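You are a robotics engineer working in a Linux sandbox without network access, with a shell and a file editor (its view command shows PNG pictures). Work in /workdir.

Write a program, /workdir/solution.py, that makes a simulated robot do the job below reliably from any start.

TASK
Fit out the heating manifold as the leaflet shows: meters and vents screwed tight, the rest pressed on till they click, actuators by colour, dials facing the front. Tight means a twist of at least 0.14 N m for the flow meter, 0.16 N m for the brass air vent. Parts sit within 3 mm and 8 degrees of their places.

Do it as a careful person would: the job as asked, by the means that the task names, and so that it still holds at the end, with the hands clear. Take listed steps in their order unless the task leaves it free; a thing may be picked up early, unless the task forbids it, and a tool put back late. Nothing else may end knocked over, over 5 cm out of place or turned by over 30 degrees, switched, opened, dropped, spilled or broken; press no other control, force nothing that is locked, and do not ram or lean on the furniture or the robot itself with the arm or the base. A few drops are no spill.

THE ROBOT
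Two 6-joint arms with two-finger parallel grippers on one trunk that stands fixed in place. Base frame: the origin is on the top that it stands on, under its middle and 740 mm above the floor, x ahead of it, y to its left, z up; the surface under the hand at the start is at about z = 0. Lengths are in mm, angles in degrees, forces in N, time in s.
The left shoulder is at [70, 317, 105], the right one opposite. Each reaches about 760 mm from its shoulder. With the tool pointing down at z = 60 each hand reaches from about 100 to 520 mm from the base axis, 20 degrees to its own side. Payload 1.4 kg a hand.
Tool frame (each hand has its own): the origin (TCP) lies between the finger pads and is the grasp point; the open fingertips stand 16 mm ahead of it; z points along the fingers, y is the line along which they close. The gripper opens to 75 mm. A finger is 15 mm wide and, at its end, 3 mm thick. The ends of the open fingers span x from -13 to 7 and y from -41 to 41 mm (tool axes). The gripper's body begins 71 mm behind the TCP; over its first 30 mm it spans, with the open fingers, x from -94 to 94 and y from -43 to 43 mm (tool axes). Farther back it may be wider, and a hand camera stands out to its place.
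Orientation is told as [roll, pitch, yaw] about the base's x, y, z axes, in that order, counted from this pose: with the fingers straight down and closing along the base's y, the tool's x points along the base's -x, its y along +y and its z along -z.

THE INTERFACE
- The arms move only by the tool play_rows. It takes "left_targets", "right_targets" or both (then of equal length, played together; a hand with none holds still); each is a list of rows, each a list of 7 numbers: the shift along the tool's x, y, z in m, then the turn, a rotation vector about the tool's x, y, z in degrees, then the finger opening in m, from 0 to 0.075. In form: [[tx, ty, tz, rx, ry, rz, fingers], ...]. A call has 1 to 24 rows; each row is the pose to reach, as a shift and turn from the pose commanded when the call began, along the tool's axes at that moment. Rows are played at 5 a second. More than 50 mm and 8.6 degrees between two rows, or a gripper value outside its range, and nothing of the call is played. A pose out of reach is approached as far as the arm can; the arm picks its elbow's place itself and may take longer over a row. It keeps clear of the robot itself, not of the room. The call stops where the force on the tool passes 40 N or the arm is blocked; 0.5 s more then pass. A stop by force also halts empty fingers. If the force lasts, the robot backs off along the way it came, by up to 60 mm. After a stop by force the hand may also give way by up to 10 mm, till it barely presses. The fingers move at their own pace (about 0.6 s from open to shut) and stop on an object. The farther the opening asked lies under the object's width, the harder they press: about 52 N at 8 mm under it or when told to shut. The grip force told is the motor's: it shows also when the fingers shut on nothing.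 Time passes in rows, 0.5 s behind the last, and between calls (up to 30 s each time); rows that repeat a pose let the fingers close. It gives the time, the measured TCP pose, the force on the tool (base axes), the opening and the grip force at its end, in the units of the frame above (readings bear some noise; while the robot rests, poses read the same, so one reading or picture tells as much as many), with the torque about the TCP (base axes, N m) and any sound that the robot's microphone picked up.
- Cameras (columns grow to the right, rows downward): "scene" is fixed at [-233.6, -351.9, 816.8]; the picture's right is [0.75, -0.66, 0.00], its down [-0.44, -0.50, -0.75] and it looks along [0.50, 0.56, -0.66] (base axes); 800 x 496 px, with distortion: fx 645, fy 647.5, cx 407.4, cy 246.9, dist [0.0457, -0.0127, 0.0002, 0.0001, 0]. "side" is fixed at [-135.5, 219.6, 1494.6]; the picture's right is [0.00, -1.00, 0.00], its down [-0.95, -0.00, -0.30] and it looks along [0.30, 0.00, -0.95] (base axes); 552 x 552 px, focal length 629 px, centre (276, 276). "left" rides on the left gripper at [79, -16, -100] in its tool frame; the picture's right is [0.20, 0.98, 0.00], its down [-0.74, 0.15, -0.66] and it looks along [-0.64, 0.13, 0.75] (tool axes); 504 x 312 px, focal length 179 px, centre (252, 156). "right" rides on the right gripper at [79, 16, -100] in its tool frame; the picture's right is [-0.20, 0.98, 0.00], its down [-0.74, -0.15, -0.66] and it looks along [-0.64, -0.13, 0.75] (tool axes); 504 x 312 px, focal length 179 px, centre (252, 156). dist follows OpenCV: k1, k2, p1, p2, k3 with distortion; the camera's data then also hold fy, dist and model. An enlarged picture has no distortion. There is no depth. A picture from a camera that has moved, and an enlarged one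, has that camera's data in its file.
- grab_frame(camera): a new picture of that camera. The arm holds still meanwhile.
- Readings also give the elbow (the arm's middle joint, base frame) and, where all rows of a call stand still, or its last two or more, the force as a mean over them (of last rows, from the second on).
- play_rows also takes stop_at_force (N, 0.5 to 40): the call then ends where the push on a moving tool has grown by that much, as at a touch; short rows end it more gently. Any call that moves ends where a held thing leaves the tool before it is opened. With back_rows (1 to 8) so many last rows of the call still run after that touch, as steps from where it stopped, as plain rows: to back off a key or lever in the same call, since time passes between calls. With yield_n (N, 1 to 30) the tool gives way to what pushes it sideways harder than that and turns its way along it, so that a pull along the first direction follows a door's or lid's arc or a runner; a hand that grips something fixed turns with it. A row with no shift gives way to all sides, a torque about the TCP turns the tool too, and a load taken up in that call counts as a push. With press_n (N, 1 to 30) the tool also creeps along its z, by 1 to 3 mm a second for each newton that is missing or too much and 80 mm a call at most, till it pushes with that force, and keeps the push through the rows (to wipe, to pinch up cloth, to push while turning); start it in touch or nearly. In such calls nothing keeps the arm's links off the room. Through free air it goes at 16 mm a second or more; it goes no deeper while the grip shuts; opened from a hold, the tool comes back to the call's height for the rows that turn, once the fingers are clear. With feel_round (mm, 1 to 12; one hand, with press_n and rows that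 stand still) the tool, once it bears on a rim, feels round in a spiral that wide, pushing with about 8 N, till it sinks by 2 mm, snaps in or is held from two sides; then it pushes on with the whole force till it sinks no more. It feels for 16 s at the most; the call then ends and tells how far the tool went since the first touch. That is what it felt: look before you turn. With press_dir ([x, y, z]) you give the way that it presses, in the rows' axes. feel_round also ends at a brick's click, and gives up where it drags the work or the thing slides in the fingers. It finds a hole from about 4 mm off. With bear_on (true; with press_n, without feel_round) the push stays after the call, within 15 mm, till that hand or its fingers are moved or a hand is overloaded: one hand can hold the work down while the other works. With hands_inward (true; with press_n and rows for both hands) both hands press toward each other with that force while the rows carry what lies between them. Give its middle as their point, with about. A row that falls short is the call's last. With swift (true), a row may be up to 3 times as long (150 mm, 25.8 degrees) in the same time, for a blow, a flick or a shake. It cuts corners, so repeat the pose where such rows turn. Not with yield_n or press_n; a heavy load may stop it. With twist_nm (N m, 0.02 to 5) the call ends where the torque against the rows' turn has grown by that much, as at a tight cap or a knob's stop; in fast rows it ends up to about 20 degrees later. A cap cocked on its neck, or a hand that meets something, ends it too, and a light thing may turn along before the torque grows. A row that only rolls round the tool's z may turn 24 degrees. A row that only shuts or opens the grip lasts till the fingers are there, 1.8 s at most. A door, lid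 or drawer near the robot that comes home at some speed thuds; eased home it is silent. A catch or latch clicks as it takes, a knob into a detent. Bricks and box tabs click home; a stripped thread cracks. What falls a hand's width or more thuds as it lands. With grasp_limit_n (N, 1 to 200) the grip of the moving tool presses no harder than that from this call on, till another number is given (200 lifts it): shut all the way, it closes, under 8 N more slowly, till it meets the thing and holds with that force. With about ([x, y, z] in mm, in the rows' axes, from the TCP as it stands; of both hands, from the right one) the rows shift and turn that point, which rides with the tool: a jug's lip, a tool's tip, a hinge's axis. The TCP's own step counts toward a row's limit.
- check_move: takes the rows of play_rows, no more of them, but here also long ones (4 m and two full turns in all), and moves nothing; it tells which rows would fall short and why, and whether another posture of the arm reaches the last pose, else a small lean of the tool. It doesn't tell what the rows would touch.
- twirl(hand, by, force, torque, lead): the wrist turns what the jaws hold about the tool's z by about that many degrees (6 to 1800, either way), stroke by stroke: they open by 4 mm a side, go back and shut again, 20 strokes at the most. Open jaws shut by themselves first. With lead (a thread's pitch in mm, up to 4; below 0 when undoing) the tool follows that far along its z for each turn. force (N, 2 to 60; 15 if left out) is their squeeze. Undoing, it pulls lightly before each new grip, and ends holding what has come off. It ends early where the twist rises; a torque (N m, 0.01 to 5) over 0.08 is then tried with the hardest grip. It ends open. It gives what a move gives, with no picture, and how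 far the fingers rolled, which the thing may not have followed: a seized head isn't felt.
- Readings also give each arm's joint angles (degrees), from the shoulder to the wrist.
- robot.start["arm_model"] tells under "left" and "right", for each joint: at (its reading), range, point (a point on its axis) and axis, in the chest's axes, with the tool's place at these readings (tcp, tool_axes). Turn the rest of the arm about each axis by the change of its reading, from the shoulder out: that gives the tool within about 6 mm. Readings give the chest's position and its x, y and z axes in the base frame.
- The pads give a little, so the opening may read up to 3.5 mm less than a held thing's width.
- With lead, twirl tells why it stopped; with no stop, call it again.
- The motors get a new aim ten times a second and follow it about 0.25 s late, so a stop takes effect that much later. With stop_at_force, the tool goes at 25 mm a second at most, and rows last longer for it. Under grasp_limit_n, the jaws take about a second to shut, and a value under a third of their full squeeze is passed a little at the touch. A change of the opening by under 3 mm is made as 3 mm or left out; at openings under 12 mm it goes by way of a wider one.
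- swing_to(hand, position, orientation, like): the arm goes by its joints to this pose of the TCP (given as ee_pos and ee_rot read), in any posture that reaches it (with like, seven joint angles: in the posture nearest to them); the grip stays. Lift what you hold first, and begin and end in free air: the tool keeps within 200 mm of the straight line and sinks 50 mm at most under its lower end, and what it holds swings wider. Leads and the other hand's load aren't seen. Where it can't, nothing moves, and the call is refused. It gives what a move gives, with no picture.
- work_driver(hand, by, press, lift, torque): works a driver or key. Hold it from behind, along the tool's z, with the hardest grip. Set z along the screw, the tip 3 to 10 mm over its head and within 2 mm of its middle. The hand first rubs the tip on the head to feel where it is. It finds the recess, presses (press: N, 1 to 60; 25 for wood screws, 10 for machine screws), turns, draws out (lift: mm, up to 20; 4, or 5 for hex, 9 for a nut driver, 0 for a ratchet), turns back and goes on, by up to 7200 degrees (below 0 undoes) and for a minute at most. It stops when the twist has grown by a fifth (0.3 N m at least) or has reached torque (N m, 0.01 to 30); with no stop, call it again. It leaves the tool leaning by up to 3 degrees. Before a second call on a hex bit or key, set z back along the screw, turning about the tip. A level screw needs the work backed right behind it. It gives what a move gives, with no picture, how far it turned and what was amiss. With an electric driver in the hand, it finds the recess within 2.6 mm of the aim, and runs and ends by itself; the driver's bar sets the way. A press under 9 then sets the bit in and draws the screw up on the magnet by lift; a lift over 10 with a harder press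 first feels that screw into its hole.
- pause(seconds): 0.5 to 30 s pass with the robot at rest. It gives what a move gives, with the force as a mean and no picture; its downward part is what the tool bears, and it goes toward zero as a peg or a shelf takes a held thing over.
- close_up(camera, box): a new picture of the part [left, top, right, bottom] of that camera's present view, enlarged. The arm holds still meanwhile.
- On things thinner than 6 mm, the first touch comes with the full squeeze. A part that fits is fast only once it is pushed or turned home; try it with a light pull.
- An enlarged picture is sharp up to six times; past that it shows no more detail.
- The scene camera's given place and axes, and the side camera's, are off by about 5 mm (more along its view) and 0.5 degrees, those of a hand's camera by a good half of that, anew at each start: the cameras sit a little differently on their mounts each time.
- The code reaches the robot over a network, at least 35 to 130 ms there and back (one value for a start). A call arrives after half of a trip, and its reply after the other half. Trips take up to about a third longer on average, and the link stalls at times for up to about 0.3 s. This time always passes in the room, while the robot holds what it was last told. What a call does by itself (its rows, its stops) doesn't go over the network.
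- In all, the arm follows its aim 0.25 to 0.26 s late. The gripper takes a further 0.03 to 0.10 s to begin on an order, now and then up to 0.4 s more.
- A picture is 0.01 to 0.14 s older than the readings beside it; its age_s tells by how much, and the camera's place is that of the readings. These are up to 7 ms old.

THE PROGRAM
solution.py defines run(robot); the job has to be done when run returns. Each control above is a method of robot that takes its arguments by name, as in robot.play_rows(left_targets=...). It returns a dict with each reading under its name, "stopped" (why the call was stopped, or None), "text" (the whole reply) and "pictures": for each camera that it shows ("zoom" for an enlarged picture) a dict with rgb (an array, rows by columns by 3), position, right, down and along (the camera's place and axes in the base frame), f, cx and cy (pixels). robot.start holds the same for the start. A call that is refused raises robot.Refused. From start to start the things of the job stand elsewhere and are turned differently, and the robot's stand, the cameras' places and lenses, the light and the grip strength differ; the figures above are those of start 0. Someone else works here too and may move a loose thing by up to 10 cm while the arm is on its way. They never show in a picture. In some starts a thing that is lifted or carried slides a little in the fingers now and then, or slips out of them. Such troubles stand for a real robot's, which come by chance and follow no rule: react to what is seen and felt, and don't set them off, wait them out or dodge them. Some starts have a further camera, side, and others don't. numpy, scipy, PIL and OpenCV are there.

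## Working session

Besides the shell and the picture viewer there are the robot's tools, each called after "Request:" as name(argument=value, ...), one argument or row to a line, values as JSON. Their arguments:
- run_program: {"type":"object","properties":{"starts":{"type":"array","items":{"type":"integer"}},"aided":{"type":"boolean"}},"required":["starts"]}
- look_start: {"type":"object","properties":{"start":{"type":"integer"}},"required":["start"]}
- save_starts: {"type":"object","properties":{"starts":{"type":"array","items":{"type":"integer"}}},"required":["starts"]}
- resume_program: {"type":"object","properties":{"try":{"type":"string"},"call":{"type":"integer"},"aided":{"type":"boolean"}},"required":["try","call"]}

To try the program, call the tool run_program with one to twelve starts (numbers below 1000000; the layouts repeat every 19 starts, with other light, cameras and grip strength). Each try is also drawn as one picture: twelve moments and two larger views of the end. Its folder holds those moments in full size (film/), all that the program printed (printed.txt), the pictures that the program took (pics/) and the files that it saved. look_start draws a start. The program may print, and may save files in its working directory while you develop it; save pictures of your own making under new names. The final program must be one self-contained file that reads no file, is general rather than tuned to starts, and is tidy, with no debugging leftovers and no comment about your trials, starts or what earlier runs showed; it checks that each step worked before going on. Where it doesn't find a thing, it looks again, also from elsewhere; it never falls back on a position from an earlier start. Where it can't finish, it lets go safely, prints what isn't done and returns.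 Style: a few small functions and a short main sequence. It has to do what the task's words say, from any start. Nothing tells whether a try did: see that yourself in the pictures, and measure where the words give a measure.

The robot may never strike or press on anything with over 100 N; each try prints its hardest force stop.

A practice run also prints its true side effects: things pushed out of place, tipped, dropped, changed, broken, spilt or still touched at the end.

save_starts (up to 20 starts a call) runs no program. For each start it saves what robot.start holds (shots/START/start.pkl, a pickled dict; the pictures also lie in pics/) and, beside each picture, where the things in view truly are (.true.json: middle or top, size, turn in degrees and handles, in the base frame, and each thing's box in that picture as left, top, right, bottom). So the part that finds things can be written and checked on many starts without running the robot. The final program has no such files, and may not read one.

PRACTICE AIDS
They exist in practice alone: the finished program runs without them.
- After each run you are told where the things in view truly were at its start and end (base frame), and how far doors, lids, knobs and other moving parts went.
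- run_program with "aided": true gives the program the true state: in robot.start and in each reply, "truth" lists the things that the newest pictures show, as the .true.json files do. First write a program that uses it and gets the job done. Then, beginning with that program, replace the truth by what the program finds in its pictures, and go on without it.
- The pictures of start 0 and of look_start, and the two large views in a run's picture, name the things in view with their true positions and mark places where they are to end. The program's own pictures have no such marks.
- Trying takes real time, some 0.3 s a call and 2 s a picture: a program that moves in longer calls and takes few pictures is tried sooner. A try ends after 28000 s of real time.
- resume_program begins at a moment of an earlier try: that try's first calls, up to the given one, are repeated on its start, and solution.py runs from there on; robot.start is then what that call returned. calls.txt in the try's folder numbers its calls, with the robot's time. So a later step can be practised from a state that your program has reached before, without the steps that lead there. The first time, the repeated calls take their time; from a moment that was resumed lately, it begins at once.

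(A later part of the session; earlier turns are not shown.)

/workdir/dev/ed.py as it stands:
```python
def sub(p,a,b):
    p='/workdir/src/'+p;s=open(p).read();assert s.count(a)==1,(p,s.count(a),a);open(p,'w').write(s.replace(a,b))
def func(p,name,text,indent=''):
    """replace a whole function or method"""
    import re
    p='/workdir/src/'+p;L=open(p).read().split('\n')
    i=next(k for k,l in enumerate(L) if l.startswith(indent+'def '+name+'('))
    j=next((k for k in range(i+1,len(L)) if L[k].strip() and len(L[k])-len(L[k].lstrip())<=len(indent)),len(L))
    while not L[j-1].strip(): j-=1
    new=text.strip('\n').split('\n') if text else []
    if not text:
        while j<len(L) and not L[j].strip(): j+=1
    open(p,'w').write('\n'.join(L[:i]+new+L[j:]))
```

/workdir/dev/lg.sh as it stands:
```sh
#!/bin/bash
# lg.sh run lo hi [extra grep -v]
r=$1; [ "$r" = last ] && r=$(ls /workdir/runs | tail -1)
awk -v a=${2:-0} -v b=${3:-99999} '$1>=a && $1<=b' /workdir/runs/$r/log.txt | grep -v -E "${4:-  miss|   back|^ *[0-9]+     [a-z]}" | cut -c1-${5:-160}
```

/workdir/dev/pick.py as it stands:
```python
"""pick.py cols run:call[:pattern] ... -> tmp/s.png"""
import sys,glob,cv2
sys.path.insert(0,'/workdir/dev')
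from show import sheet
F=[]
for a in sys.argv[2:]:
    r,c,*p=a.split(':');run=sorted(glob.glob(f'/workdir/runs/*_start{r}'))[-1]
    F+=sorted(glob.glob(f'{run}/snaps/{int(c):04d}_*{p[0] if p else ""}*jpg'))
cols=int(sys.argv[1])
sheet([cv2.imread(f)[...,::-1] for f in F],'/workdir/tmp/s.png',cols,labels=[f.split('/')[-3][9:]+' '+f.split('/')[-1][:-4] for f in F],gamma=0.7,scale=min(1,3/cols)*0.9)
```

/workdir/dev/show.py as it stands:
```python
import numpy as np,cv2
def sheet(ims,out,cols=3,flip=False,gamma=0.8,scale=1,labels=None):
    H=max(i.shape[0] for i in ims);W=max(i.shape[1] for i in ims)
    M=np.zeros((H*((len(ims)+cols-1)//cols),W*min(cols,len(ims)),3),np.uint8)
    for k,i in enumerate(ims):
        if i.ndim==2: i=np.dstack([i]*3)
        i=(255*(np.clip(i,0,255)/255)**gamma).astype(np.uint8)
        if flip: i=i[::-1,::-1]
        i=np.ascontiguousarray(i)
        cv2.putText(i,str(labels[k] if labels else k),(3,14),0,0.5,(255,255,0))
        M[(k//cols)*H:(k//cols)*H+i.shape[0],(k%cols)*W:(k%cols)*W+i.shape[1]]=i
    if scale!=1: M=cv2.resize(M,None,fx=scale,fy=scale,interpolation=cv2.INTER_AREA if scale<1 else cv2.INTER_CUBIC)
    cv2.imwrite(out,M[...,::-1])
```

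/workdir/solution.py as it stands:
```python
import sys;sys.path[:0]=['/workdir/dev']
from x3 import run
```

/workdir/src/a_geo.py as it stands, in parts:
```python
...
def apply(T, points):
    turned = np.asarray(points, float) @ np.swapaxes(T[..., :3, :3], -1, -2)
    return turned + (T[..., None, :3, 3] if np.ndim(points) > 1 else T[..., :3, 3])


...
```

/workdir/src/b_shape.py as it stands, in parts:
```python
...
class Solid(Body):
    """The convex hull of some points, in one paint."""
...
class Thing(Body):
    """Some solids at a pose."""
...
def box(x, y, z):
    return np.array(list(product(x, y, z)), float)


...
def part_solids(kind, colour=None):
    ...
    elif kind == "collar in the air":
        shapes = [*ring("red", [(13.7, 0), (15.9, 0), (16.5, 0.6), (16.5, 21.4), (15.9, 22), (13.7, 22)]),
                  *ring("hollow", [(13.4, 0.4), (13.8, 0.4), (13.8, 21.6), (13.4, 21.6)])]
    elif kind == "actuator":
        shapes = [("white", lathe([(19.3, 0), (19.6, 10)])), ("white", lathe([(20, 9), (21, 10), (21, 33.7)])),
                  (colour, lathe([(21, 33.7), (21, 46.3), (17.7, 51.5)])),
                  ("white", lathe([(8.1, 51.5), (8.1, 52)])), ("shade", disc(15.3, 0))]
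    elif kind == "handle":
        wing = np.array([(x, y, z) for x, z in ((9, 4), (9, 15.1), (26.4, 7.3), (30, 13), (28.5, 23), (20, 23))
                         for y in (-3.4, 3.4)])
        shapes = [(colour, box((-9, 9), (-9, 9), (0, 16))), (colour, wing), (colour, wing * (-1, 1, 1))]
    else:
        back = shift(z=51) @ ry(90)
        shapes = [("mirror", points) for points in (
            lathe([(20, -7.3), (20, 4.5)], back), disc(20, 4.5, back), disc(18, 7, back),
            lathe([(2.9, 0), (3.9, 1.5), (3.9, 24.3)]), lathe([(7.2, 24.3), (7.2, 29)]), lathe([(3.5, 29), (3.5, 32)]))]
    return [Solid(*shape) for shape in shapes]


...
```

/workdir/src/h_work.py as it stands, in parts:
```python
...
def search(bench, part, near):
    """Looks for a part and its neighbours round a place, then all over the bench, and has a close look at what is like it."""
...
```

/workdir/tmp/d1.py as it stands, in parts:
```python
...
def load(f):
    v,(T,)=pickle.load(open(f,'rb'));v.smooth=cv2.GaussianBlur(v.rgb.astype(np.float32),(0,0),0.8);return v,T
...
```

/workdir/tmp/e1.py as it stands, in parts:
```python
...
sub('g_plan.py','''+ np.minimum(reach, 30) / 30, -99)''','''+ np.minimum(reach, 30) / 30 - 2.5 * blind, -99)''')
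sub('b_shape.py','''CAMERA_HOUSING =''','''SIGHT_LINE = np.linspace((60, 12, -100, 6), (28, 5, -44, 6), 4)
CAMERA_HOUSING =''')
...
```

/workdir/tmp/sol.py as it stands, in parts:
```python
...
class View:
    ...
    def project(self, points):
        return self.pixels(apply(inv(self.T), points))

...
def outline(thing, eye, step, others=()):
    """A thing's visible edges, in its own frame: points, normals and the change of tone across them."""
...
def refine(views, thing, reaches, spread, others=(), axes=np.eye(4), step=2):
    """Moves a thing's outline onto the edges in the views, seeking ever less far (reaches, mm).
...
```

Request:
resume_program(
  try="070_start210",
  call=1120,
)

```text
start 210: the program ran to its end; ended at 2314 s after 53 calls; force stops 0; side effects: none; picture: runs/073_start210/film.png
truly, at the start (base frame, mm): flow meter middle [313.0, 130.0, 53.0], turned -107.0 degrees; flow meter middle [294.0, 67.0, 53.0], turned -107.0 degrees; flow meter middle [274.0, 4.0, 53.0], turned -107.0 degrees; flow meter middle [374.0, 111.0, 53.0], turned -107.0 degrees; red locking collar middle [296.0, 691.0, 11.0], turned -148.0 degrees; red locking collar middle [125.0, 426.0, 11.0], turned 54.0 degrees; red locking collar middle [226.0, 485.0, 11.0], turned -59.0 degrees; red locking collar middle [186.0, 767.0, 11.0], turned -169.0 degrees; brass air vent middle [355.0, 48.0, 52.0], turned -107.0 degrees; brass air vent middle [336.0, -15.0, 52.0], turned -107.0 degrees; green actuator middle [322.0, 517.0, 26.0], turned -56.0 degrees; yellow actuator middle [384.0, 804.0, 21.0], turned -3.0 degrees; purple actuator middle [445.0, 557.0, 21.0], turned 51.0 degrees; orange actuator middle [448.0, 659.0, 26.0], turned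 -78.0 degrees; red valve handle middle [536.0, 404.0, 9.0], turned -78.0 degrees; blue valve handle middle [87.0, 620.0, 9.0], turned -126.0 degrees
truly, at the end (base frame, mm): flow meter middle [285.0, 260.0, 121.0], turned -8.0 degrees; flow meter middle [285.0, 410.0, 121.0], turned -10.0 degrees; flow meter middle [285.0, 360.0, 121.0], turned -43.0 degrees; flow meter middle [285.0, 310.0, 121.0], turned -40.0 degrees; red locking collar middle [285.0, 360.0, 95.0], turned 138.0 degrees; red locking collar middle [285.0, 410.0, 95.0], turned 145.0 degrees; red locking collar middle [285.0, 260.0, 95.0], turned -105.0 degrees; red locking collar middle [285.0, 310.0, 95.0], turned 103.0 degrees; brass air vent middle [285.0, 194.0, 120.0], turned -70.0 degrees; brass air vent middle [375.0, 194.0, 160.0], turned -51.0 degrees; green actuator middle [375.0, 410.0, 156.0], turned 63.0 degrees; yellow actuator middle [375.0, 360.0, 156.0], turned 142.0 degrees; purple actuator middle [375.0, 310.0, 156.0], turned -123.0 degrees; orange actuator middle [375.0, 260.0, 156.0], turned -169.0 degrees; red valve handle middle [536.0, 404.0, 9.0], turned -78.0 degrees; blue valve handle middle [87.0, 620.0, 9.0], turned -126.0 degrees
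```

```bash
cd /workdir; cat dev/cfg.py | head -5; ls -la tmp/h210*.pkl; cat > tmp/h3.py <<'E'
import sys,pickle
sys.path[:0]=['/workdir/src','/workdir/dev']
from h_work import *
from show import sheet
D=[(d,'red') for d in pickle.load(open('tmp/h210b.pkl','rb'))]+[(d,'blue') for d in pickle.load(open('tmp/h210.pkl','rb'))]
def model(c,hx=9,hz=16,wt=3.4,z0=4,zt=15.1,x1=26.4,z1=7.3,z2=13,x3=28.5,x4=20):
    wing=np.array([(x,y,z) for x,z in ((hx,z0),(hx,zt),(x1,z1),(30,z2),(x3,23),(x4,23)) for y in (-wt,wt)])
    return [Solid(c,box((-hx,hx),(-9,9),(0,hz))),Solid(c,wing),Solid(c,wing*(-1,1,1))]
def draw(v,th,others,k=1):
    im=v.rgb.copy()
    P,N,E=outline(th,v.T[:3,3],1.5,others)
    for u in v.project(apply(th.T,P))*k: cv2.circle(im,tuple(((u-0.5)*16).astype(int).tolist()),10,(255,255,0),-1,cv2.LINE_AA,4)
    return im[::-1,::-1]
def score(kw,show=False):
    out=[];ims=[]
    for (v,w,T,tool,width),c in D:
        S=model(c,**kw);F,s=refine([v],Thing(S,T),[3,2,1,0.7,0.7],[4,4,4,2,2,4],w.gripper,step=1);out.append(s)
        if show: ims.append(draw(v,Thing(S,F),w.gripper))
    if show: sheet(ims,'tmp/s.png',4,gamma=0.6,scale=0.8)
    return np.array(out)
np.set_printoptions(precision=2)
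if __name__=='__main__':
    print(score({}));new=dict(hx=10,hz=15.5,wt=2.2,z0=4,zt=14.5,x1=26.5,z1=6,z2=11.4,x3=29.2,x4=20.5);print(score(new,True))
E
python tmp/h3.py
```

```text
import glob,os,pickle,copy
states=glob.glob('/workdir/runs/070_start210/states/*');steps=[14];halt=False
def exp(b,S):
    out=[]
    part=[p for p in b.parts if p.name=='red handle'][0]
-rw-r--r-- 1 agent agent  9478546 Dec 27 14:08 tmp/h210.pkl
-rw-r--r-- 1 agent agent 42651848 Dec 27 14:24 tmp/h210b.pkl
[0.65 0.75 0.65 0.63 0.23 0.61 0.76 0.71 0.78 0.68 0.43]
[0.78 0.68 0.87 0.82 0.22 0.62 0.78 0.82 0.88 0.69 0.58]
```

View /workdir/tmp/s.png

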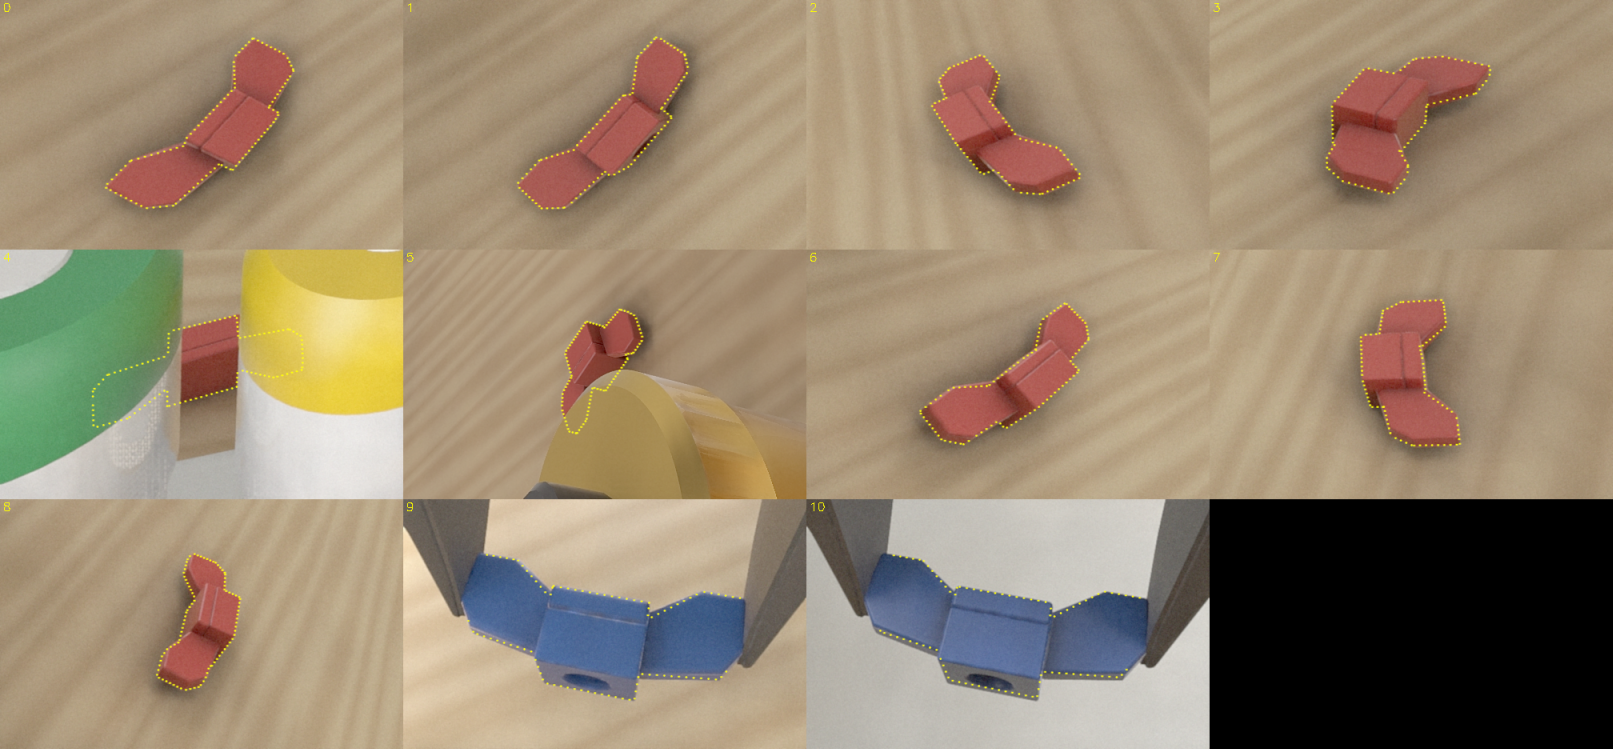

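```bash
cd /workdir; cat > tmp/h4.py <<'E'
import sys;sys.path[:0]=['/workdir/tmp']
import h3
from h3 import *
h3.D[:]=[d for k,d in enumerate(h3.D) if k not in (4,5)]
kw=dict(hx=10,hz=15.5,wt=2.2,z0=4,zt=14.5,x1=26.5,z1=6,z2=11.4,x3=29.2,x4=20.5);best=score(kw).mean()
for step in (0.5,0.5,0.25):
    for k in kw:
        for s in (step,-step):
            t={**kw,k:kw[k]+s};v=score(t).mean()
            if v>best+0.002: kw,best=t,v;break
print(kw,score(kw,True))
E
timeout 500 python tmp/h4.py; grep -n "handle" src/e_bench.py src/f_find.py src/g_plan.py | cut -c1-200
```

```text
{'hx': 9.75, 'hz': 16.0, 'wt': 2.7, 'z0': 3.5, 'zt': 15.25, 'x1': 26.5, 'z1': 6.25, 'z2': 12.4, 'x3': 29.45, 'x4': 20.5} [0.93 0.71 0.93 0.95 0.81 0.86 0.93 0.91 0.75]
src/e_bench.py:6:       + [("handle", "red"), ("handle", "blue")] + [("dial", None)] * 2)
src/e_bench.py:17:        self.bulk = np.array([0, 0, dict(dial=51, handle=8).get(kind, self.middle[2])])
src/f_find.py:6:             actuator=[shift(), ry(90), ry(180)], handle=[rx(90), shift(), rx(180)], dial=[ry(-90), shift()])
src/f_find.py:9:             handle={None: 12}, dial={"mirror": 51})
src/f_find.py:19:    return part.kind not in ("handle", "dial") and abs(T[2, 2]) > 0.9
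src/g_plan.py:7:EDGES = dict(meter=[7.5], vent=[7.5], collar=[73, 37.5], actuator=[12.4], handle=[10], dial=[24.3])
src/g_plan.py:33:    handle=across(18, 10, 8, STEEP) + across(60, 15, 10, (68, *FLAT), rz(90))
src/g_plan.py:42:    return rz(np.arange(0, 360, 180 if part.kind in ("handle", "dial") else 15))
```

```bash
cd /workdir; python - <<'E'
import sys;sys.path[:0]=['dev']
from ed import *
sub('b_shape.py','''((9, 4), (9, 15.1), (26.4, 7.3), (30, 13), (28.5, 23), (20, 23))
                         for y in (-3.4, 3.4)])''','''((9.8, 3.5), (9.8, 15.2), (26.5, 6.2), (30, 12.4), (29.4, 23), (20.5, 23))
                         for y in (-2.7, 2.7)])''')
sub('b_shape.py','box((-9, 9), (-9, 9), (0, 16))','box((-9.8, 9.8), (-9, 9), (0, 16))')
E
cat > dev/cfg.py <<'E'
steps=range(18);halt=True
E
cat > dev/dials.py <<'E'
"""dials.py runprefix: the last check of each dial -> tmp/s.png"""
import sys,glob,cv2,re
sys.path.insert(0,'/workdir/dev')
from show import sheet
F=[]
for run in sorted(glob.glob(f'/workdir/runs/{sys.argv[1]}*')):
    L=open(run+'/log.txt').read().split('\n')
    ok=[l for l,n in zip(L,L[1:]+['']) if 'check dial' in l and 'SETBACK' not in n]
    print(run[-8:],[re.search(r'(\S+)\] thought',l)[1]+'/'+re.search(r'print (\S+)',l)[1] for l in ok],end='; ')
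    for l in ok: F+=glob.glob(f'{run}/snaps/{int(l[:4]):04d}_check_dial*')
sheet([cv2.imread(f)[...,::-1] for f in F],'/workdir/tmp/s.png',6,labels=[f.split('/')[-3][9:] for f in F],gamma=0.7,scale=0.45)
E
python dev/dials.py 070; rm -rf runs/07*/pics runs/06*/pics
```

```text
start206 ['1.4/11.36', '0.3/12.58']; start207 ['1.1/10.03', '-0.7/7.22']; Traceback (most recent call last):
  File "/workdir/dev/dials.py", line 9, in <module>
    print(run[-8:],[re.search(r'(\S+)\] thought',l)[1]+'/'+re.search(r'print (\S+)',l)[1] for l in ok],end='; ')
                    ~~~~~~~~~~~~~~~~~~~~~~~~~~~~~~~^^^
TypeError: 'NoneType' object is not subscriptable
```

Request:
run_program(
  starts=[214,215,216,217,218,219,220,221,222,223],
)

```text
start 214: the program ran to its end; ended at 3326 s after 1548 calls; force stops 0; side effects: none; picture: runs/074_start214/film.png
truly, at the start (base frame, mm): flow meter middle [254.0, -88.0, 53.0], turned -65.0 degrees; flow meter middle [282.0, -147.0, 53.0], turned -65.0 degrees; flow meter middle [310.0, -207.0, 53.0], turned -65.0 degrees; flow meter middle [312.0, -60.0, 53.0], turned -65.0 degrees; red locking collar middle [436.0, 484.0, 11.0], turned 159.0 degrees; red locking collar middle [219.0, 259.0, 11.0], turned 87.0 degrees; red locking collar middle [148.0, 467.0, 11.0], turned -108.0 degrees; red locking collar middle [476.0, 690.0, 11.0], turned 46.0 degrees; brass air vent middle [340.0, -120.0, 52.0], turned -65.0 degrees; brass air vent middle [368.0, -180.0, 52.0], turned -65.0 degrees; green actuator middle [328.0, 525.0, 26.0], turned -60.0 degrees; yellow actuator middle [291.0, 643.0, 26.0], turned -83.0 degrees; purple actuator middle [592.0, 446.0, 21.0], turned 61.0 degrees; orange actuator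 middle [378.0, 642.0, 26.0], turned -97.0 degrees; red valve handle middle [132.0, 641.0, 9.0], turned -160.0 degrees; blue valve handle middle [497.0, 552.0, 9.0], turned 116.0 degrees
truly, at the end (base frame, mm): flow meter middle [285.0, 310.0, 121.0], turned 47.0 degrees; flow meter middle [285.0, 260.0, 121.0], turned 93.0 degrees; flow meter middle [285.0, 210.0, 121.0], turned 58.0 degrees; flow meter middle [285.0, 160.0, 121.0], turned -40.0 degrees; red locking collar middle [285.0, 260.0, 95.0], turned -79.0 degrees; red locking collar middle [285.0, 210.0, 95.0], turned 117.0 degrees; red locking collar middle [285.0, 310.0, 95.0], turned -140.0 degrees; red locking collar middle [285.0, 160.0, 95.0], turned -58.0 degrees; brass air vent middle [285.0, 94.0, 120.0], turned -16.0 degrees; brass air vent middle [375.0, 94.0, 160.0], turned -11.0 degrees; green actuator middle [375.0, 310.0, 156.0], turned -134.0 degrees; yellow actuator middle [375.0, 260.0, 156.0], turned 111.0 degrees; purple actuator middle [375.0, 210.0, 156.0], turned 111.0 degrees; orange actuator middle [375.0, 160.0, 156.0], turned 115.0 degrees; red valve handle middle [285.0, 432.0, 104.0], turned 90.0 degrees; blue valve handle middle [375.0, 432.0, 144.0], turned 89.0 degrees
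steps 18 [] calls 1548 MB 578 cpu 297 []

start 215: the simulator could not run this start; take another

start 216: the program ran to its end; ended at 3335 s after 1487 calls; force stops 0; side effects: none; picture: runs/074_start216/film.png
truly, at the start (base frame, mm): flow meter middle [336.0, -484.0, 53.0], turned -93.0 degrees; flow meter middle [332.0, -549.0, 53.0], turned -93.0 degrees; flow meter middle [328.0, -615.0, 53.0], turned -93.0 degrees; flow meter middle [399.0, -487.0, 53.0], turned -93.0 degrees; red locking collar middle [380.0, 93.0, 11.0], turned -70.0 degrees; red locking collar middle [138.0, -305.0, 11.0], turned 4.0 degrees; red locking collar middle [604.0, -112.0, 11.0], turned -66.0 degrees; red locking collar middle [119.0, -175.0, 11.0], turned 172.0 degrees; brass air vent middle [396.0, -553.0, 52.0], turned -93.0 degrees; brass air vent middle [392.0, -619.0, 52.0], turned -93.0 degrees; green actuator middle [456.0, -33.0, 26.0], turned -120.0 degrees; yellow actuator middle [313.0, 164.0, 26.0], turned -88.0 degrees; purple actuator middle [458.0, 45.0, 26.0], turned -82.0 degrees; orange actuator middle [385.0, 18.0, 26.0], turned -107.0 degrees; red valve handle middle [245.0, 143.0, 9.0], turned -108.0 degrees; blue valve handle middle [373.0, 284.0, 9.0], turned -163.0 degrees
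truly, at the end (base frame, mm): flow meter middle [285.0, -290.0, 121.0], turned -9.0 degrees; flow meter middle [285.0, -190.0, 121.0], turned 36.0 degrees; flow meter middle [285.0, -240.0, 121.0], turned -13.0 degrees; flow meter middle [285.0, -340.0, 121.0], turned -9.0 degrees; red locking collar middle [285.0, -190.0, 95.0], turned -40.0 degrees; red locking collar middle [285.0, -340.0, 95.0], turned -25.0 degrees; red locking collar middle [285.0, -290.0, 95.0], turned -171.0 degrees; red locking collar middle [285.0, -240.0, 95.0], turned -130.0 degrees; brass air vent middle [375.0, -406.0, 160.0], turned -40.0 degrees; brass air vent middle [285.0, -406.0, 120.0], turned -38.0 degrees; green actuator middle [375.0, -190.0, 156.0], turned -90.0 degrees; yellow actuator middle [375.0, -240.0, 156.0], turned -45.0 degrees; purple actuator middle [375.0, -290.0, 156.0], turned -174.0 degrees; orange actuator middle [375.0, -340.0, 156.0], turned 131.0 degrees; red valve handle middle [285.0, -68.0, 104.0], turned 90.0 degrees; blue valve handle middle [375.0, -68.0, 144.0], turned 92.0 degrees
steps 18 [] calls 1487 MB 576 cpu 326 ['681 the collar is not where it was']

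start 217: the simulator could not run this start; take another

start 218: the program ran to its end; ended at 3462 s after 1579 calls; force stops 0; side effects: none; picture: runs/074_start218/film.png
truly, at the start (base frame, mm): flow meter middle [256.0, -467.0, 53.0], turned -89.0 degrees; flow meter middle [257.0, -533.0, 53.0], turned -89.0 degrees; flow meter middle [258.0, -599.0, 53.0], turned -89.0 degrees; flow meter middle [320.0, -466.0, 53.0], turned -89.0 degrees; red locking collar middle [575.0, 149.0, 11.0], turned -100.0 degrees; red locking collar middle [98.0, -151.0, 11.0], turned -160.0 degrees; red locking collar middle [159.0, -154.0, 11.0], turned -27.0 degrees; red locking collar middle [94.0, 38.0, 11.0], turned -70.0 degrees; brass air vent middle [321.0, -532.0, 52.0], turned -89.0 degrees; brass air vent middle [322.0, -598.0, 52.0], turned -89.0 degrees; green actuator middle [299.0, 12.0, 21.0], turned -58.0 degrees; yellow actuator middle [375.0, 172.0, 21.0], turned 10.0 degrees; purple actuator middle [463.0, 62.0, 26.0], turned -95.0 degrees; orange actuator middle [437.0, -10.0, 26.0], turned -57.0 degrees; red valve handle middle [232.0, 226.0, 9.0], turned 9.0 degrees; blue valve handle middle [517.0, -13.0, 9.0], turned 90.0 degrees
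truly, at the end (base frame, mm): flow meter middle [285.0, -290.0, 121.0], turned 14.0 degrees; flow meter middle [285.0, -190.0, 121.0], turned -26.0 degrees; flow meter middle [285.0, -240.0, 121.0], turned -40.0 degrees; flow meter middle [285.0, -340.0, 121.0], turned 17.0 degrees; red locking collar middle [285.0, -340.0, 95.0], turned -161.0 degrees; red locking collar middle [285.0, -290.0, 95.0], turned 62.0 degrees; red locking collar middle [285.0, -240.0, 95.0], turned -25.0 degrees; red locking collar middle [285.0, -190.0, 95.0], turned -54.0 degrees; brass air vent middle [285.0, -406.0, 120.0], turned -4.0 degrees; brass air vent middle [375.0, -406.0, 160.0], turned -22.0 degrees; green actuator middle [375.0, -190.0, 156.0], turned 113.0 degrees; yellow actuator middle [375.0, -240.0, 156.0], turned -132.0 degrees; purple actuator middle [375.0, -290.0, 156.0], turned 172.0 degrees; orange actuator middle [375.0, -340.0, 156.0], turned -117.0 degrees; red valve handle middle [285.0, -68.0, 104.0], turned 90.0 degrees; blue valve handle middle [375.0, -68.0, 144.0], turned 90.0 degrees
steps 18 [] calls 1579 MB 611 cpu 331 ['1010 stopped in row 4 (right hand)']

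start 219: the program ran to its end; ended at 3812 s after 1689 calls; force stops 0; side effects: none; picture: runs/074_start219/film.png
truly, at the start (base frame, mm): flow meter middle [159.0, -30.0, 53.0], turned -92.0 degrees; flow meter middle [157.0, -96.0, 53.0], turned -92.0 degrees; flow meter middle [155.0, -162.0, 53.0], turned -92.0 degrees; flow meter middle [223.0, -33.0, 53.0], turned -92.0 degrees; red locking collar middle [190.0, 803.0, 11.0], turned -38.0 degrees; red locking collar middle [227.0, 556.0, 11.0], turned 111.0 degrees; red locking collar middle [290.0, 659.0, 11.0], turned -89.0 degrees; red locking collar middle [12.0, 513.0, 11.0], turned -132.0 degrees; brass air vent middle [221.0, -98.0, 52.0], turned -92.0 degrees; brass air vent middle [219.0, -164.0, 52.0], turned -92.0 degrees; green actuator middle [366.0, 534.0, 21.0], turned 177.0 degrees; yellow actuator middle [460.0, 696.0, 21.0], turned 170.0 degrees; purple actuator middle [476.0, 541.0, 21.0], turned 163.0 degrees; orange actuator middle [362.0, 649.0, 26.0], turned -121.0 degrees; red valve handle middle [620.0, 346.0, 9.0], turned 113.0 degrees; blue valve handle middle [514.0, 291.0, 9.0], turned 16.0 degrees
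truly, at the end (base frame, mm): flow meter middle [285.0, 310.0, 121.0], turned -25.0 degrees; flow meter middle [285.0, 260.0, 121.0], turned -27.0 degrees; flow meter middle [285.0, 160.0, 121.0], turned -116.0 degrees; flow meter middle [285.0, 210.0, 121.0], turned -58.0 degrees; red locking collar middle [285.0, 210.0, 95.0], turned -172.0 degrees; red locking collar middle [285.0, 260.0, 95.0], turned -159.0 degrees; red locking collar middle [285.0, 310.0, 95.0], turned -164.0 degrees; red locking collar middle [285.0, 160.0, 95.0], turned 107.0 degrees; brass air vent middle [285.0, 94.0, 120.0], turned -28.0 degrees; brass air vent middle [375.0, 94.0, 160.0], turned -67.0 degrees; green actuator middle [375.0, 310.0, 156.0], turned 173.0 degrees; yellow actuator middle [375.0, 260.0, 156.0], turned 111.0 degrees; purple actuator middle [375.0, 210.0, 156.0], turned 110.0 degrees; orange actuator middle [375.0, 160.0, 156.0], turned 119.0 degrees; red valve handle middle [285.0, 432.0, 104.0], turned 89.0 degrees; blue valve handle middle [375.0, 432.0, 144.0], turned 88.0 degrees
steps 18 [] calls 1689 MB 736 cpu 385 ['686 the collar is out of reach']

start 220: the program ran to its end; ended at 3374 s after 1525 calls; force stops 0; side effects: none; picture: runs/074_start220/film.png
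truly, at the start (base frame, mm): flow meter middle [274.0, -365.0, 53.0], turned -93.0 degrees; flow meter middle [271.0, -431.0, 53.0], turned -93.0 degrees; flow meter middle [268.0, -497.0, 53.0], turned -93.0 degrees; flow meter middle [338.0, -368.0, 53.0], turned -93.0 degrees; red locking collar middle [361.0, 207.0, 11.0], turned -19.0 degrees; red locking collar middle [176.0, -44.0, 11.0], turned -165.0 degrees; red locking collar middle [238.0, -147.0, 11.0], turned 80.0 degrees; red locking collar middle [450.0, 32.0, 11.0], turned -65.0 degrees; brass air vent middle [335.0, -434.0, 52.0], turned -93.0 degrees; brass air vent middle [332.0, -500.0, 52.0], turned -93.0 degrees; green actuator middle [364.0, 131.0, 26.0], turned -109.0 degrees; yellow actuator middle [490.0, 231.0, 21.0], turned -10.0 degrees; purple actuator middle [563.0, 91.0, 21.0], turned -166.0 degrees; orange actuator middle [262.0, 193.0, 26.0], turned -86.0 degrees; red valve handle middle [296.0, 100.0, 9.0], turned -112.0 degrees; blue valve handle middle [346.0, 350.0, 9.0], turned -126.0 degrees
truly, at the end (base frame, mm): flow meter middle [285.0, -190.0, 121.0], turned 18.0 degrees; flow meter middle [285.0, -90.0, 121.0], turned -14.0 degrees; flow meter middle [285.0, -140.0, 121.0], turned -74.0 degrees; flow meter middle [285.0, -240.0, 121.0], turned 18.0 degrees; red locking collar middle [285.0, -90.0, 95.0], turned -46.0 degrees; red locking collar middle [285.0, -190.0, 95.0], turned -159.0 degrees; red locking collar middle [285.0, -240.0, 95.0], turned 6.0 degrees; red locking collar middle [285.0, -140.0, 95.0], turned -142.0 degrees; brass air vent middle [285.0, -306.0, 120.0], turned -99.0 degrees; brass air vent middle [375.0, -306.0, 160.0], turned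 -58.0 degrees; green actuator middle [375.0, -90.0, 156.0], turned -92.0 degrees; yellow actuator middle [375.0, -140.0, 156.0], turned 128.0 degrees; purple actuator middle [375.0, -190.0, 156.0], turned -171.0 degrees; orange actuator middle [375.0, -240.0, 156.0], turned -67.0 degrees; red valve handle middle [285.0, 32.0, 104.0], turned 90.0 degrees; blue valve handle middle [375.0, 32.0, 144.0], turned 91.0 degrees
steps 18 [] calls 1525 MB 618 cpu 346 ['488 the collar is not where it was', '1304 the red handle has turned in ']

start 221: the simulator could not run this start; take another

start 222: the program ran to its end; ended at 3387 s after 1579 calls; force stops 0; side effects: none; picture: runs/074_start222/film.png
truly, at the start (base frame, mm): flow meter middle [170.0, 64.0, 53.0], turned -101.0 degrees; flow meter middle [158.0, -1.0, 53.0], turned -101.0 degrees; flow meter middle [146.0, -66.0, 53.0], turned -101.0 degrees; flow meter middle [233.0, 52.0, 53.0], turned -101.0 degrees; red locking collar middle [157.0, 426.0, 11.0], turned 108.0 degrees; red locking collar middle [410.0, 439.0, 11.0], turned 133.0 degrees; red locking collar middle [145.0, 605.0, 11.0], turned -96.0 degrees; red locking collar middle [155.0, 362.0, 11.0], turned 150.0 degrees; brass air vent middle [221.0, -13.0, 52.0], turned -101.0 degrees; brass air vent middle [209.0, -78.0, 52.0], turned -101.0 degrees; green actuator middle [362.0, 516.0, 26.0], turned -59.0 degrees; yellow actuator middle [407.0, 741.0, 21.0], turned -114.0 degrees; purple actuator middle [510.0, 522.0, 21.0], turned -42.0 degrees; orange actuator middle [382.0, 647.0, 26.0], turned -99.0 degrees; red valve handle middle [294.0, 631.0, 9.0], turned 2.0 degrees; blue valve handle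 middle [471.0, 641.0, 9.0], turned -145.0 degrees
truly, at the end (base frame, mm): flow meter middle [285.0, 310.0, 121.0], turned 63.0 degrees; flow meter middle [285.0, 260.0, 121.0], turned 33.0 degrees; flow meter middle [285.0, 210.0, 121.0], turned 6.0 degrees; flow meter middle [285.0, 160.0, 121.0], turned -117.0 degrees; red locking collar middle [285.0, 260.0, 95.0], turned 110.0 degrees; red locking collar middle [285.0, 160.0, 95.0], turned -143.0 degrees; red locking collar middle [285.0, 310.0, 95.0], turned -155.0 degrees; red locking collar middle [285.0, 210.0, 95.0], turned -21.0 degrees; brass air vent middle [285.0, 94.0, 120.0], turned 8.0 degrees; brass air vent middle [375.0, 94.0, 160.0], turned 11.0 degrees; green actuator middle [375.0, 310.0, 156.0], turned 45.0 degrees; yellow actuator middle [375.0, 260.0, 156.0], turned 106.0 degrees; purple actuator middle [375.0, 210.0, 156.0], turned 113.0 degrees; orange actuator middle [375.0, 160.0, 156.0], turned 139.0 degrees; red valve handle middle [285.0, 432.0, 104.0], turned 90.0 degrees; blue valve handle middle [375.0, 432.0, 144.0], turned 90.0 degrees
steps 18 [] calls 1579 MB 579 cpu 329 ['561 a pose is out of reach', '1272 the blue handle is not home', '1459 the dial does not face the fr']

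start 223: the program ran to its end; ended at 3746 s after 1688 calls; force stops 0; side effects: none; picture: runs/074_start223/film.png
truly, at the start (base frame, mm): flow meter middle [324.0, -413.0, 53.0], turned -93.0 degrees; flow meter middle [321.0, -479.0, 53.0], turned -93.0 degrees; flow meter middle [317.0, -545.0, 53.0], turned -93.0 degrees; flow meter middle [388.0, -416.0, 53.0], turned -93.0 degrees; red locking collar middle [242.0, 394.0, 11.0], turned 169.0 degrees; red locking collar middle [21.0, 100.0, 11.0], turned -2.0 degrees; red locking collar middle [248.0, -124.0, 11.0], turned -103.0 degrees; red locking collar middle [332.0, 48.0, 11.0], turned -51.0 degrees; brass air vent middle [385.0, -482.0, 52.0], turned -93.0 degrees; brass air vent middle [381.0, -548.0, 52.0], turned -93.0 degrees; green actuator middle [282.0, 154.0, 26.0], turned -95.0 degrees; yellow actuator middle [441.0, 294.0, 21.0], turned 116.0 degrees; purple actuator middle [581.0, 33.0, 26.0], turned -125.0 degrees; orange actuator middle [428.0, 98.0, 21.0], turned 41.0 degrees; red valve handle middle [512.0, 31.0, 9.0], turned -114.0 degrees; blue valve handle middle [220.0, 279.0, 9.0], turned -114.0 degrees
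truly, at the end (base frame, mm): flow meter middle [285.0, -90.0, 121.0], turned 50.0 degrees; flow meter middle [285.0, -140.0, 121.0], turned 4.0 degrees; flow meter middle [285.0, -190.0, 121.0], turned 5.0 degrees; flow meter middle [285.0, -240.0, 121.0], turned -105.0 degrees; red locking collar middle [285.0, -90.0, 95.0], turned -9.0 degrees; red locking collar middle [285.0, -140.0, 95.0], turned 57.0 degrees; red locking collar middle [285.0, -190.0, 95.0], turned -173.0 degrees; red locking collar middle [285.0, -240.0, 95.0], turned 32.0 degrees; brass air vent middle [285.0, -306.0, 120.0], turned 5.0 degrees; brass air vent middle [375.0, -306.0, 160.0], turned -1.0 degrees; green actuator middle [375.0, -90.0, 156.0], turned -124.0 degrees; yellow actuator middle [375.0, -140.0, 156.0], turned 107.0 degrees; purple actuator middle [375.0, -190.0, 156.0], turned -79.0 degrees; orange actuator middle [375.0, -240.0, 156.0], turned 30.0 degrees; red valve handle middle [285.0, 32.0, 104.0], turned 89.0 degrees; blue valve handle middle [375.0, 32.0, 144.0], turned 91.0 degrees
steps 18 [] calls 1688 MB 595 cpu 369 ['709 there is no free way', '711 there is no free way', '713 there is no free way', '1327 the blue handle does not go o', '1593 the dial does not face the fr']
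```

```bash
cd /workdir; ls -d runs/074*; for s in 215 217 221; do ls runs/074_start$s 2>/dev/null | tr '\n' ' '; tail -n 3 runs/074_start$s/log.txt 2>/dev/null | cut -c1-150; done; free -m | head -2; sed -i "s/if 'check dial' in l and/if re.search('check dial.*thought',l) and/" dev/dials.py; sed -i "s/re.search(r'(\\\\S+)\\\\] thought',l)\[1\]/re.search(r'(\\\\S+) *\\\\] thought',l)[1]/" dev/dials.py; python dev/dials.py 074
```

```text
runs/074_start214
runs/074_start215
runs/074_start216
runs/074_start217
runs/074_start218
runs/074_start219
runs/074_start220
runs/074_start221
runs/074_start222
runs/074_start223
log.txt pics printed.txt solution.py  114     dial [ 735. -847.   15.] 0.37 0.39 118
 114     dial [ 23. 432.  15.] 0.00 0.00 0
 114     dial [ 727. -274.   15.] 0.00 0.00 0
log.txt pics printed.txt snaps solution.py states  452   grip 31.80 for 33 54.40
 455   held 0.86 [ 1.5 -0.1 -2.5  0.3 -2.4 -0. ] of 0.86 0.86 0.82 -4.00
 455  deliver 7.06 [285.1 303.5  83.2]
log.txt pics printed.txt snaps solution.py states  440   seat 0.92 [-0.3 -0.6  0.2]
 441   check meter 0.88 [-0.6 -0.  -1.4  0.6  0.4 87.1]
 441 == collar
               total        used        free      shared  buff/cache   available
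Mem:            3984         373        3604          13         251        3611
start214 ['-0.7/10.06', '0.6/12.17']; start215 []; start216 ['0.3/12.67', '0.7/10.89']; start217 []; start218 ['2.4/10.25', '1.4/8.39']; start219 ['-0.5/12.78', '-0.8/8.56']; start220 ['-0.6/13.22', '-1.6/9.69']; start221 []; start222 ['0.4/11.11', '1./10.17']; start223 ['3.2/8.92', '1.3/10.00']; 
```

```bash
cd /workdir; for a in "219 670 700" "222 1255 1285" "223 700 720" "223 1235 1345"; do set -- $a; echo "=== $1"; dev/lg.sh 074_start$1 $2 $3 | grep -v -E "found|seat |colours" | cut -c1-130 | head -42; done
```

```text
=== 219
 673   lowered [-0.2 -0.1 26.9] tilt 0.18 [-0.1, 0.3, 0.6]
 674    push 0 [ 0.5 -0.2 21.5] [0.0, 0.7, 0.1]
 675    push 0 [ 0.2  0.2 15.9] [0.1, 0.6, 1.5]
 676    push 0 [-0.1 -0.1 11. ] [-0.4, 0.3, 0.0]
 677    push 0 [0.3 0.  5.8] [0.0, 0.7, 0.7]
 678    push 0 [0.  0.1 1.4] [-0.5, 0.5, 2.8]
 679    push 0 [0.2 0.3 0.9] [1.5, -1.0, 6.3]
 680    push 4 [-0.2 -0.5  0.3] [0.8, -0.3, 10.7]
 681    push 7 [-0.4 -0.5 -0.1] [0.4, -0.4, 13.6]
 682   rests [0.2 0.9 0.8]
 683   ! play_rows heard: snap
 683    push 10 [-0.7 -0.3 -1.1] [-0.9, 1.5, 11.4]
 686 == collar
 686  pick collar [ 319.2 -348.8   11. ] -102.53 left 0
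 686  drag -99
 686 !! SETBACK the collar is out of reach
 686   lost at [ 319. -349.   11.]
=== 222
1264    at [-0.4  1.3  0.9  0.2 -0.1  0. ]
1265   grip 17.30 for 18 53.90
1266    push 10 [-0.6 -1.4 -0.7] [0.7, -1.1, 16.0]
1267    push 10 [-0.7 -1.1 -0.9] [1.0, -0.8, 15.6]
1268    push 17 [-1.9 -1.4 -3.7] [0.4, -0.8, 20.6]
1269    push 23 [-2.6 -2.2 -8.5] [-1.4, -0.7, 24.1]
1272 !! SETBACK the blue handle is not home
1282    at [ 1.4 -1.1  2.  -0.7  0.1  0.1]
1283   grip 17.50 for 18 54.30
1284    push 10 [-1.5 -0.8 -5.1] [-1.4, -0.3, 10.8]
1285    push 10 [-1.5 -0.6 -5.5] [0.8, -0.1, 16.4]
=== 223
 700   inspect collar 0.17 0.49 [-3.  -1.8  0.4] [ 0.  -0.  -0.4]
 705    at [ 1.5 -0.4 -0.1  0.   0.5  0.2]
 706   grip 3.50 for 5 51.50
 709   held 0.07 [-7.5 -0.9 -7.9  0.   0.   0. ] of 0.06 0.07 0.14 -28.00
 709  deliver 6.83 [161.4  62.4   0. ]
 709 !! SETBACK there is no free way
 711   held 0.05 [-0.7  0.3 -0.1  0.   0.5  0. ] of 0.05 0.02 0.07 -24.00
 711  deliver 6.83 [137.3  14.4   0. ]
 711 !! SETBACK there is no free way
 713   held 0.08 [-8.6 -0.2 -8.4  0.1  0.8 -0. ] of 0.04 0.08 0.10 -24.00
 713  deliver 6.83 [113.3 -33.5   0. ]
 713 !! SETBACK there is no free way
 715   held 0.20 [-4.  -1.  -4.5 -0.2 -1.8  0. ] of 0.04 0.20 0.20 0.00
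 715  deliver 4.85 [378. 422.   0.]
 715    carry -1.62 0.00 [41. 39. 40. 39. 34. 42. 40. 39. 46.]
 718   held 0.06 [-1.1 -0.5 -0.6  0.3  0.4 -0. ] of 0.06 0.06 0.06 0.00
=== 223
1237   held 0.65 [-0.4  0.6  2.5  0.4 -0.7 -0.2] of 0.63 0.65 0.65 0.00
1237  deliver 10.32 [375.1  34.7 130.9]
1237    carry -2.30 20.64 [ 35.  40.  43.  46.  70. 122. 170. 183. 177.]
1245   held 0.65 [-0.3  0.2  0.5 -0.1 -0.  -0. ] of 0.65 0.65 0.65 0.00
1250   lowered [ 3.6 -2.5 11.8] tilt 2.53 [-0.3, 0.2, 3.7]
1251    push 0 [ 3.2 -2.4 11.9] [0.9, 0.7, -0.3]
1252    push 4 [ 2.6 -2.4 11.2] [0.6, -0.2, 5.2]
1253    push 7 [ 2.2 -2.6 10.1] [-0.3, -0.4, 7.9]
1254   rests [ 3.1 -0.4 12.5]
1261   held 0.65 [-0.2  0.   0.2 -0.1 -0.  -0.1] of 0.65 0.65 0.65 0.00
1266   lowered [ 1.6 -3.9 12. ] tilt 2.40 [-0.1, 1.4, 2.6]
1267    push 0 [ 1.7 -3.8 12.3] [0.5, 0.8, 0.1]
1268    push 4 [ 1.3 -3.7 11.2] [-0.3, 1.0, 4.3]
1269    push 7 [ 0.7 -4.5  9.8] [-0.4, 1.0, 7.2]
1270   rests [ 2.4 -2.5 12.6]
1277   held 0.68 [ 0.   0.1  0.  -0.1 -0.2 -0. ] of 0.68 0.68 0.68 0.00
1284   lowered [ 5.2 -3.3 12.1] tilt 2.80 [-2.1, -0.6, 4.2]
1285    push 0 [ 3.9 -4.3 12.1] [0.7, 0.5, 1.1]
1286    push 4 [ 3.  -3.9 11.1] [1.1, 1.1, 4.4]
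1287    push 7 [ 3.2 -3.5  9.6] [-0.6, -0.1, 7.5]
1288   rests [ 3.3 -2.7 12. ]
1295   held 0.67 [-0.  -0.1  0.1 -0.1 -0.  -0.1] of 0.67 0.67 0.67 0.00
1306   lowered [-0.1 -2.7 12.2] tilt 2.63 [-0.6, 0.1, 1.7]
1307    push 0 [ 1.1 -1.5 12.2] [-0.4, 1.4, -0.5]
1308    push 4 [ 0.3 -1.9 11.1] [0.1, -0.2, 4.2]
1309    push 7 [-0.2 -2.4 10. ] [-0.2, -0.3, 7.8]
1310   rests [ 1.  -0.9 12.5]
1317   held 0.69 [ 0.  -0.1  0.  -0.1 -0.  -0.1] of 0.69 0.69 0.69 0.00
1322   lowered [ 4.9 -2.9 11.7] tilt 2.26 [-1.0, 0.2, 3.5]
1323    push 0 [ 4.3 -3.9 12.2] [0.8, 0.3, 0.7]
1324    push 4 [ 3.8 -3.8 10.9] [1.0, -0.8, 4.4]
1325    push 7 [ 3.3 -3.8  9.8] [0.8, 0.2, 6.8]
1326   rests [ 2.9 -3.5 12.4]
1327 !! SETBACK the blue handle does not go on
1329   held 0.66 [ 0.  -0.1 -0.  -0.1 -0.1 -0.1] of 0.66 0.66 0.66 0.00
1329  deliver 8.82 [375.1  34.7 130.9]
1329    carry 0.00 18.20 [174. 174. 174. 175. 176. 177. 178. 178. 178.]
1336   held 0.67 [ 0.   0.  -0.  -0.1 -0.1 -0.1] of 0.67 0.67 0.67 0.00
1339   lowered [ 3.6 -3.9 11.9] tilt 2.28 [-1.8, -0.2, 4.2]
1340    push 0 [ 3.7 -3.8 12.2] [0.9, -0.4, 0.3]
1341    push 4 [ 2.4 -4.5 11.1] [-0.8, 0.2, 5.1]
1342    push 7 [ 2.5 -4.5  9.8] [-1.0, 1.1, 6.7]
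```

```bash
cd /workdir; for s in 214 215 216 217 218 219 220 221 222 223; do echo $s $(stat -c %y runs/074_start$s/solution.py | cut -c12-19) $(stat -c %y runs/074_start$s/log.txt | cut -c12-19) $(stat -c %y runs/074_start$s/printed.txt | cut -c12-19) $(tail -c 200 runs/074_start$s/printed.txt | tr '\n' ' ' | cut -c1-80); done; dmesg 2>/dev/null | tail -3; cat /sys/fs/cgroup/memory.events 2>/dev/null | tr '\n' ' '; grep -E "^ 114" runs/074_start215/log.txt | grep -v found | tail -8 | cut -c1-100; ps aux --sort=-rss | head -4 | cut -c1-150
```

```text
214 14:38:21 15:28:18 15:28:20 steps 18 [] calls 1548 MB 578 cpu 297 []
215 14:38:31 14:43:31 14:38:32
216 14:38:21 15:28:18 15:28:20 steps 18 [] calls 1487 MB 576 cpu 326 ['681 the collar is not where it was']
217 14:38:21 15:07:54 14:38:21
218 14:38:33 15:29:30 15:29:34 steps 18 [] calls 1579 MB 611 cpu 331 ['1010 stopped in row 4 (right hand)']
219 14:38:21 15:32:00 15:32:03 steps 18 [] calls 1689 MB 736 cpu 385 ['686 the collar is out of reach']
220 14:38:42 15:28:44 15:28:46 steps 18 [] calls 1525 MB 618 cpu 346 ['488 the collar is not where it was', '13
221 14:38:31 15:01:13 14:38:31
222 14:38:41 15:29:49 15:29:52 steps 18 [] calls 1579 MB 579 cpu 329 ['561 a pose is out of reach', '1272 the b
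223 14:38:32 15:32:06 15:32:07 steps 18 [] calls 1688 MB 595 cpu 369 ['709 there is no free way', '711 there is
 114     blue handle [411. -89.  15.] 0.78 0.41 326
 114     blue handle [513. -19.  15.] 0.00 0.00 0
 114     dial [ 193. -390.   15.] 0.70 0.73 398
 114     dial [ 714. -898.   15.] 0.00 0.00 0
 114     dial [  74. -525.   15.] 0.67 0.62 358
 114     dial [ 735. -847.   15.] 0.37 0.39 118
 114     dial [ 23. 432.  15.] 0.00 0.00 0
 114     dial [ 727. -274.   15.] 0.00 0.00 0
USER       PID %CPU %MEM    VSZ   RSS TTY      STAT START   TIME COMMAND
root         1  0.6  0.3  67500 14828 ?        S<Ll Dec26   6:50 /process_api --firecracker-init --addr 0.0.0.0:2024 --max-ws-buffer-size 32768 --bloc
agent     1485  0.0  0.1   7112  4236 ?        R    15:38   0:00 ps aux --sort=-rss
```

```bash
cd /workdir; dev/lg.sh 074_start223 1345 1440 | grep -E "lowered|rests|deliver|held|SETB|snap" | cut -c1-110 | head -14; dev/lg.sh 074_start222 1225 1262 | grep -E "lowered|rests|deliver|held|SETB|snap|push" | cut -c1-110;  dev/lg.sh 074_start222 1285 1300 | cut -c1-110 | head -8; dev/lg.sh 074_start219 686 730 | cut -c1-110 | head -12; python dev/pick.py 3 223:1245:held 223:1243:seat 223:1317:held 223:709:held 223:718:held 223:700:inspect
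```

```text
1350   held 0.69 [ 0.1 -0.1 -0.1 -0.1 -0.1 -0.1] of 0.69 0.69 0.69 0.00
1357   lowered [ 1.8 -3.1 12.3] tilt 2.51 [-0.7, -1.9, 3.1]
1361   rests [ 0.1 -1.4 12.3]
1368   held 0.70 [ 0.1 -0.  -0.1 -0.1 -0.2 -0.1] of 0.70 0.70 0.70 0.00
1377   lowered [ 4.5 -3.1 11.2] tilt 2.25 [-1.3, -0.5, 3.5]
1381   rests [ 3.1 -3.3 11.6]
1388   held 0.68 [ 0.  -0.  -0.  -0.1 -0.1 -0.1] of 0.68 0.68 0.68 0.00
1391   lowered [ 1.8 -3.2 11.9] tilt 2.20 [-0.5, -0.8, 3.0]
1395   rests [ 2.  -1.3 12.2]
1402   held 0.71 [ 0.  -0.  -0.  -0.1 -0.1 -0.1] of 0.71 0.71 0.71 0.00
1411   lowered [ 5.5 -0.5 10.4] tilt 1.96 [0.2, 0.6, 2.0]
1416   rests [ 5.  -0.6  3.5]
1432   ! play_rows heard: snap
1229   lowered [ 3.9  2.5 10.7] tilt 2.72 [0.7, 0.7, 1.9]
1230    push 0 [ 4.1  2.1 10.7] [-1.4, -1.0, -0.3]
1231    push 4 [3.6 3.2 9.2] [1.9, -1.0, 4.0]
1232    push 7 [3.4 3.3 7.5] [3.4, -0.5, 6.7]
1233   rests [ 5.2  2.  10.2]
1240   held 0.68 [ 0.1 -0.  -0.  -0.1 -0.2 -0. ] of 0.68 0.68 0.68 0.00
1247   lowered [5.3 1.4 8.8] tilt 1.87 [1.1, 0.6, 0.6]
1248    push 0 [4.9 2.  6.9] [3.6, 0.9, -0.7]
1249    push 4 [4.2 1.9 3.4] [5.8, 0.8, 1.9]
1250    push 4 [4.  2.3 1.8] [1.4, 0.7, 4.6]
1251    push 7 [3.3 2.7 0.2] [3.5, 1.6, 8.3]
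1252   rests [4.8 1.6 3.2]
1285    push 10 [-1.5 -0.6 -5.5] [0.8, -0.1, 16.4]
1286   ! play_rows heard: snap
1286    push 17 [-1.4 -1.  -7.7] [-0.2, -1.2, 19.7]
1289 == red handle
1289  pick red handle [300.9 612.3   8.9] 7.65 left 25
1293   inspect red handle 0.45 0.85 [-1.2 -1.6  0.5] [ 0.  -0.  -1.2]
1293   colours red* 597
1298    at [ 0.7 -0.1 -0.4 -0.2  0.1 -0.1]
 686 == collar
 686  pick collar [ 319.2 -348.8   11. ] -102.53 left 0
 686  drag -99
 686 !! SETBACK the collar is out of reach
 686   lost at [ 319. -349.   11.]
```

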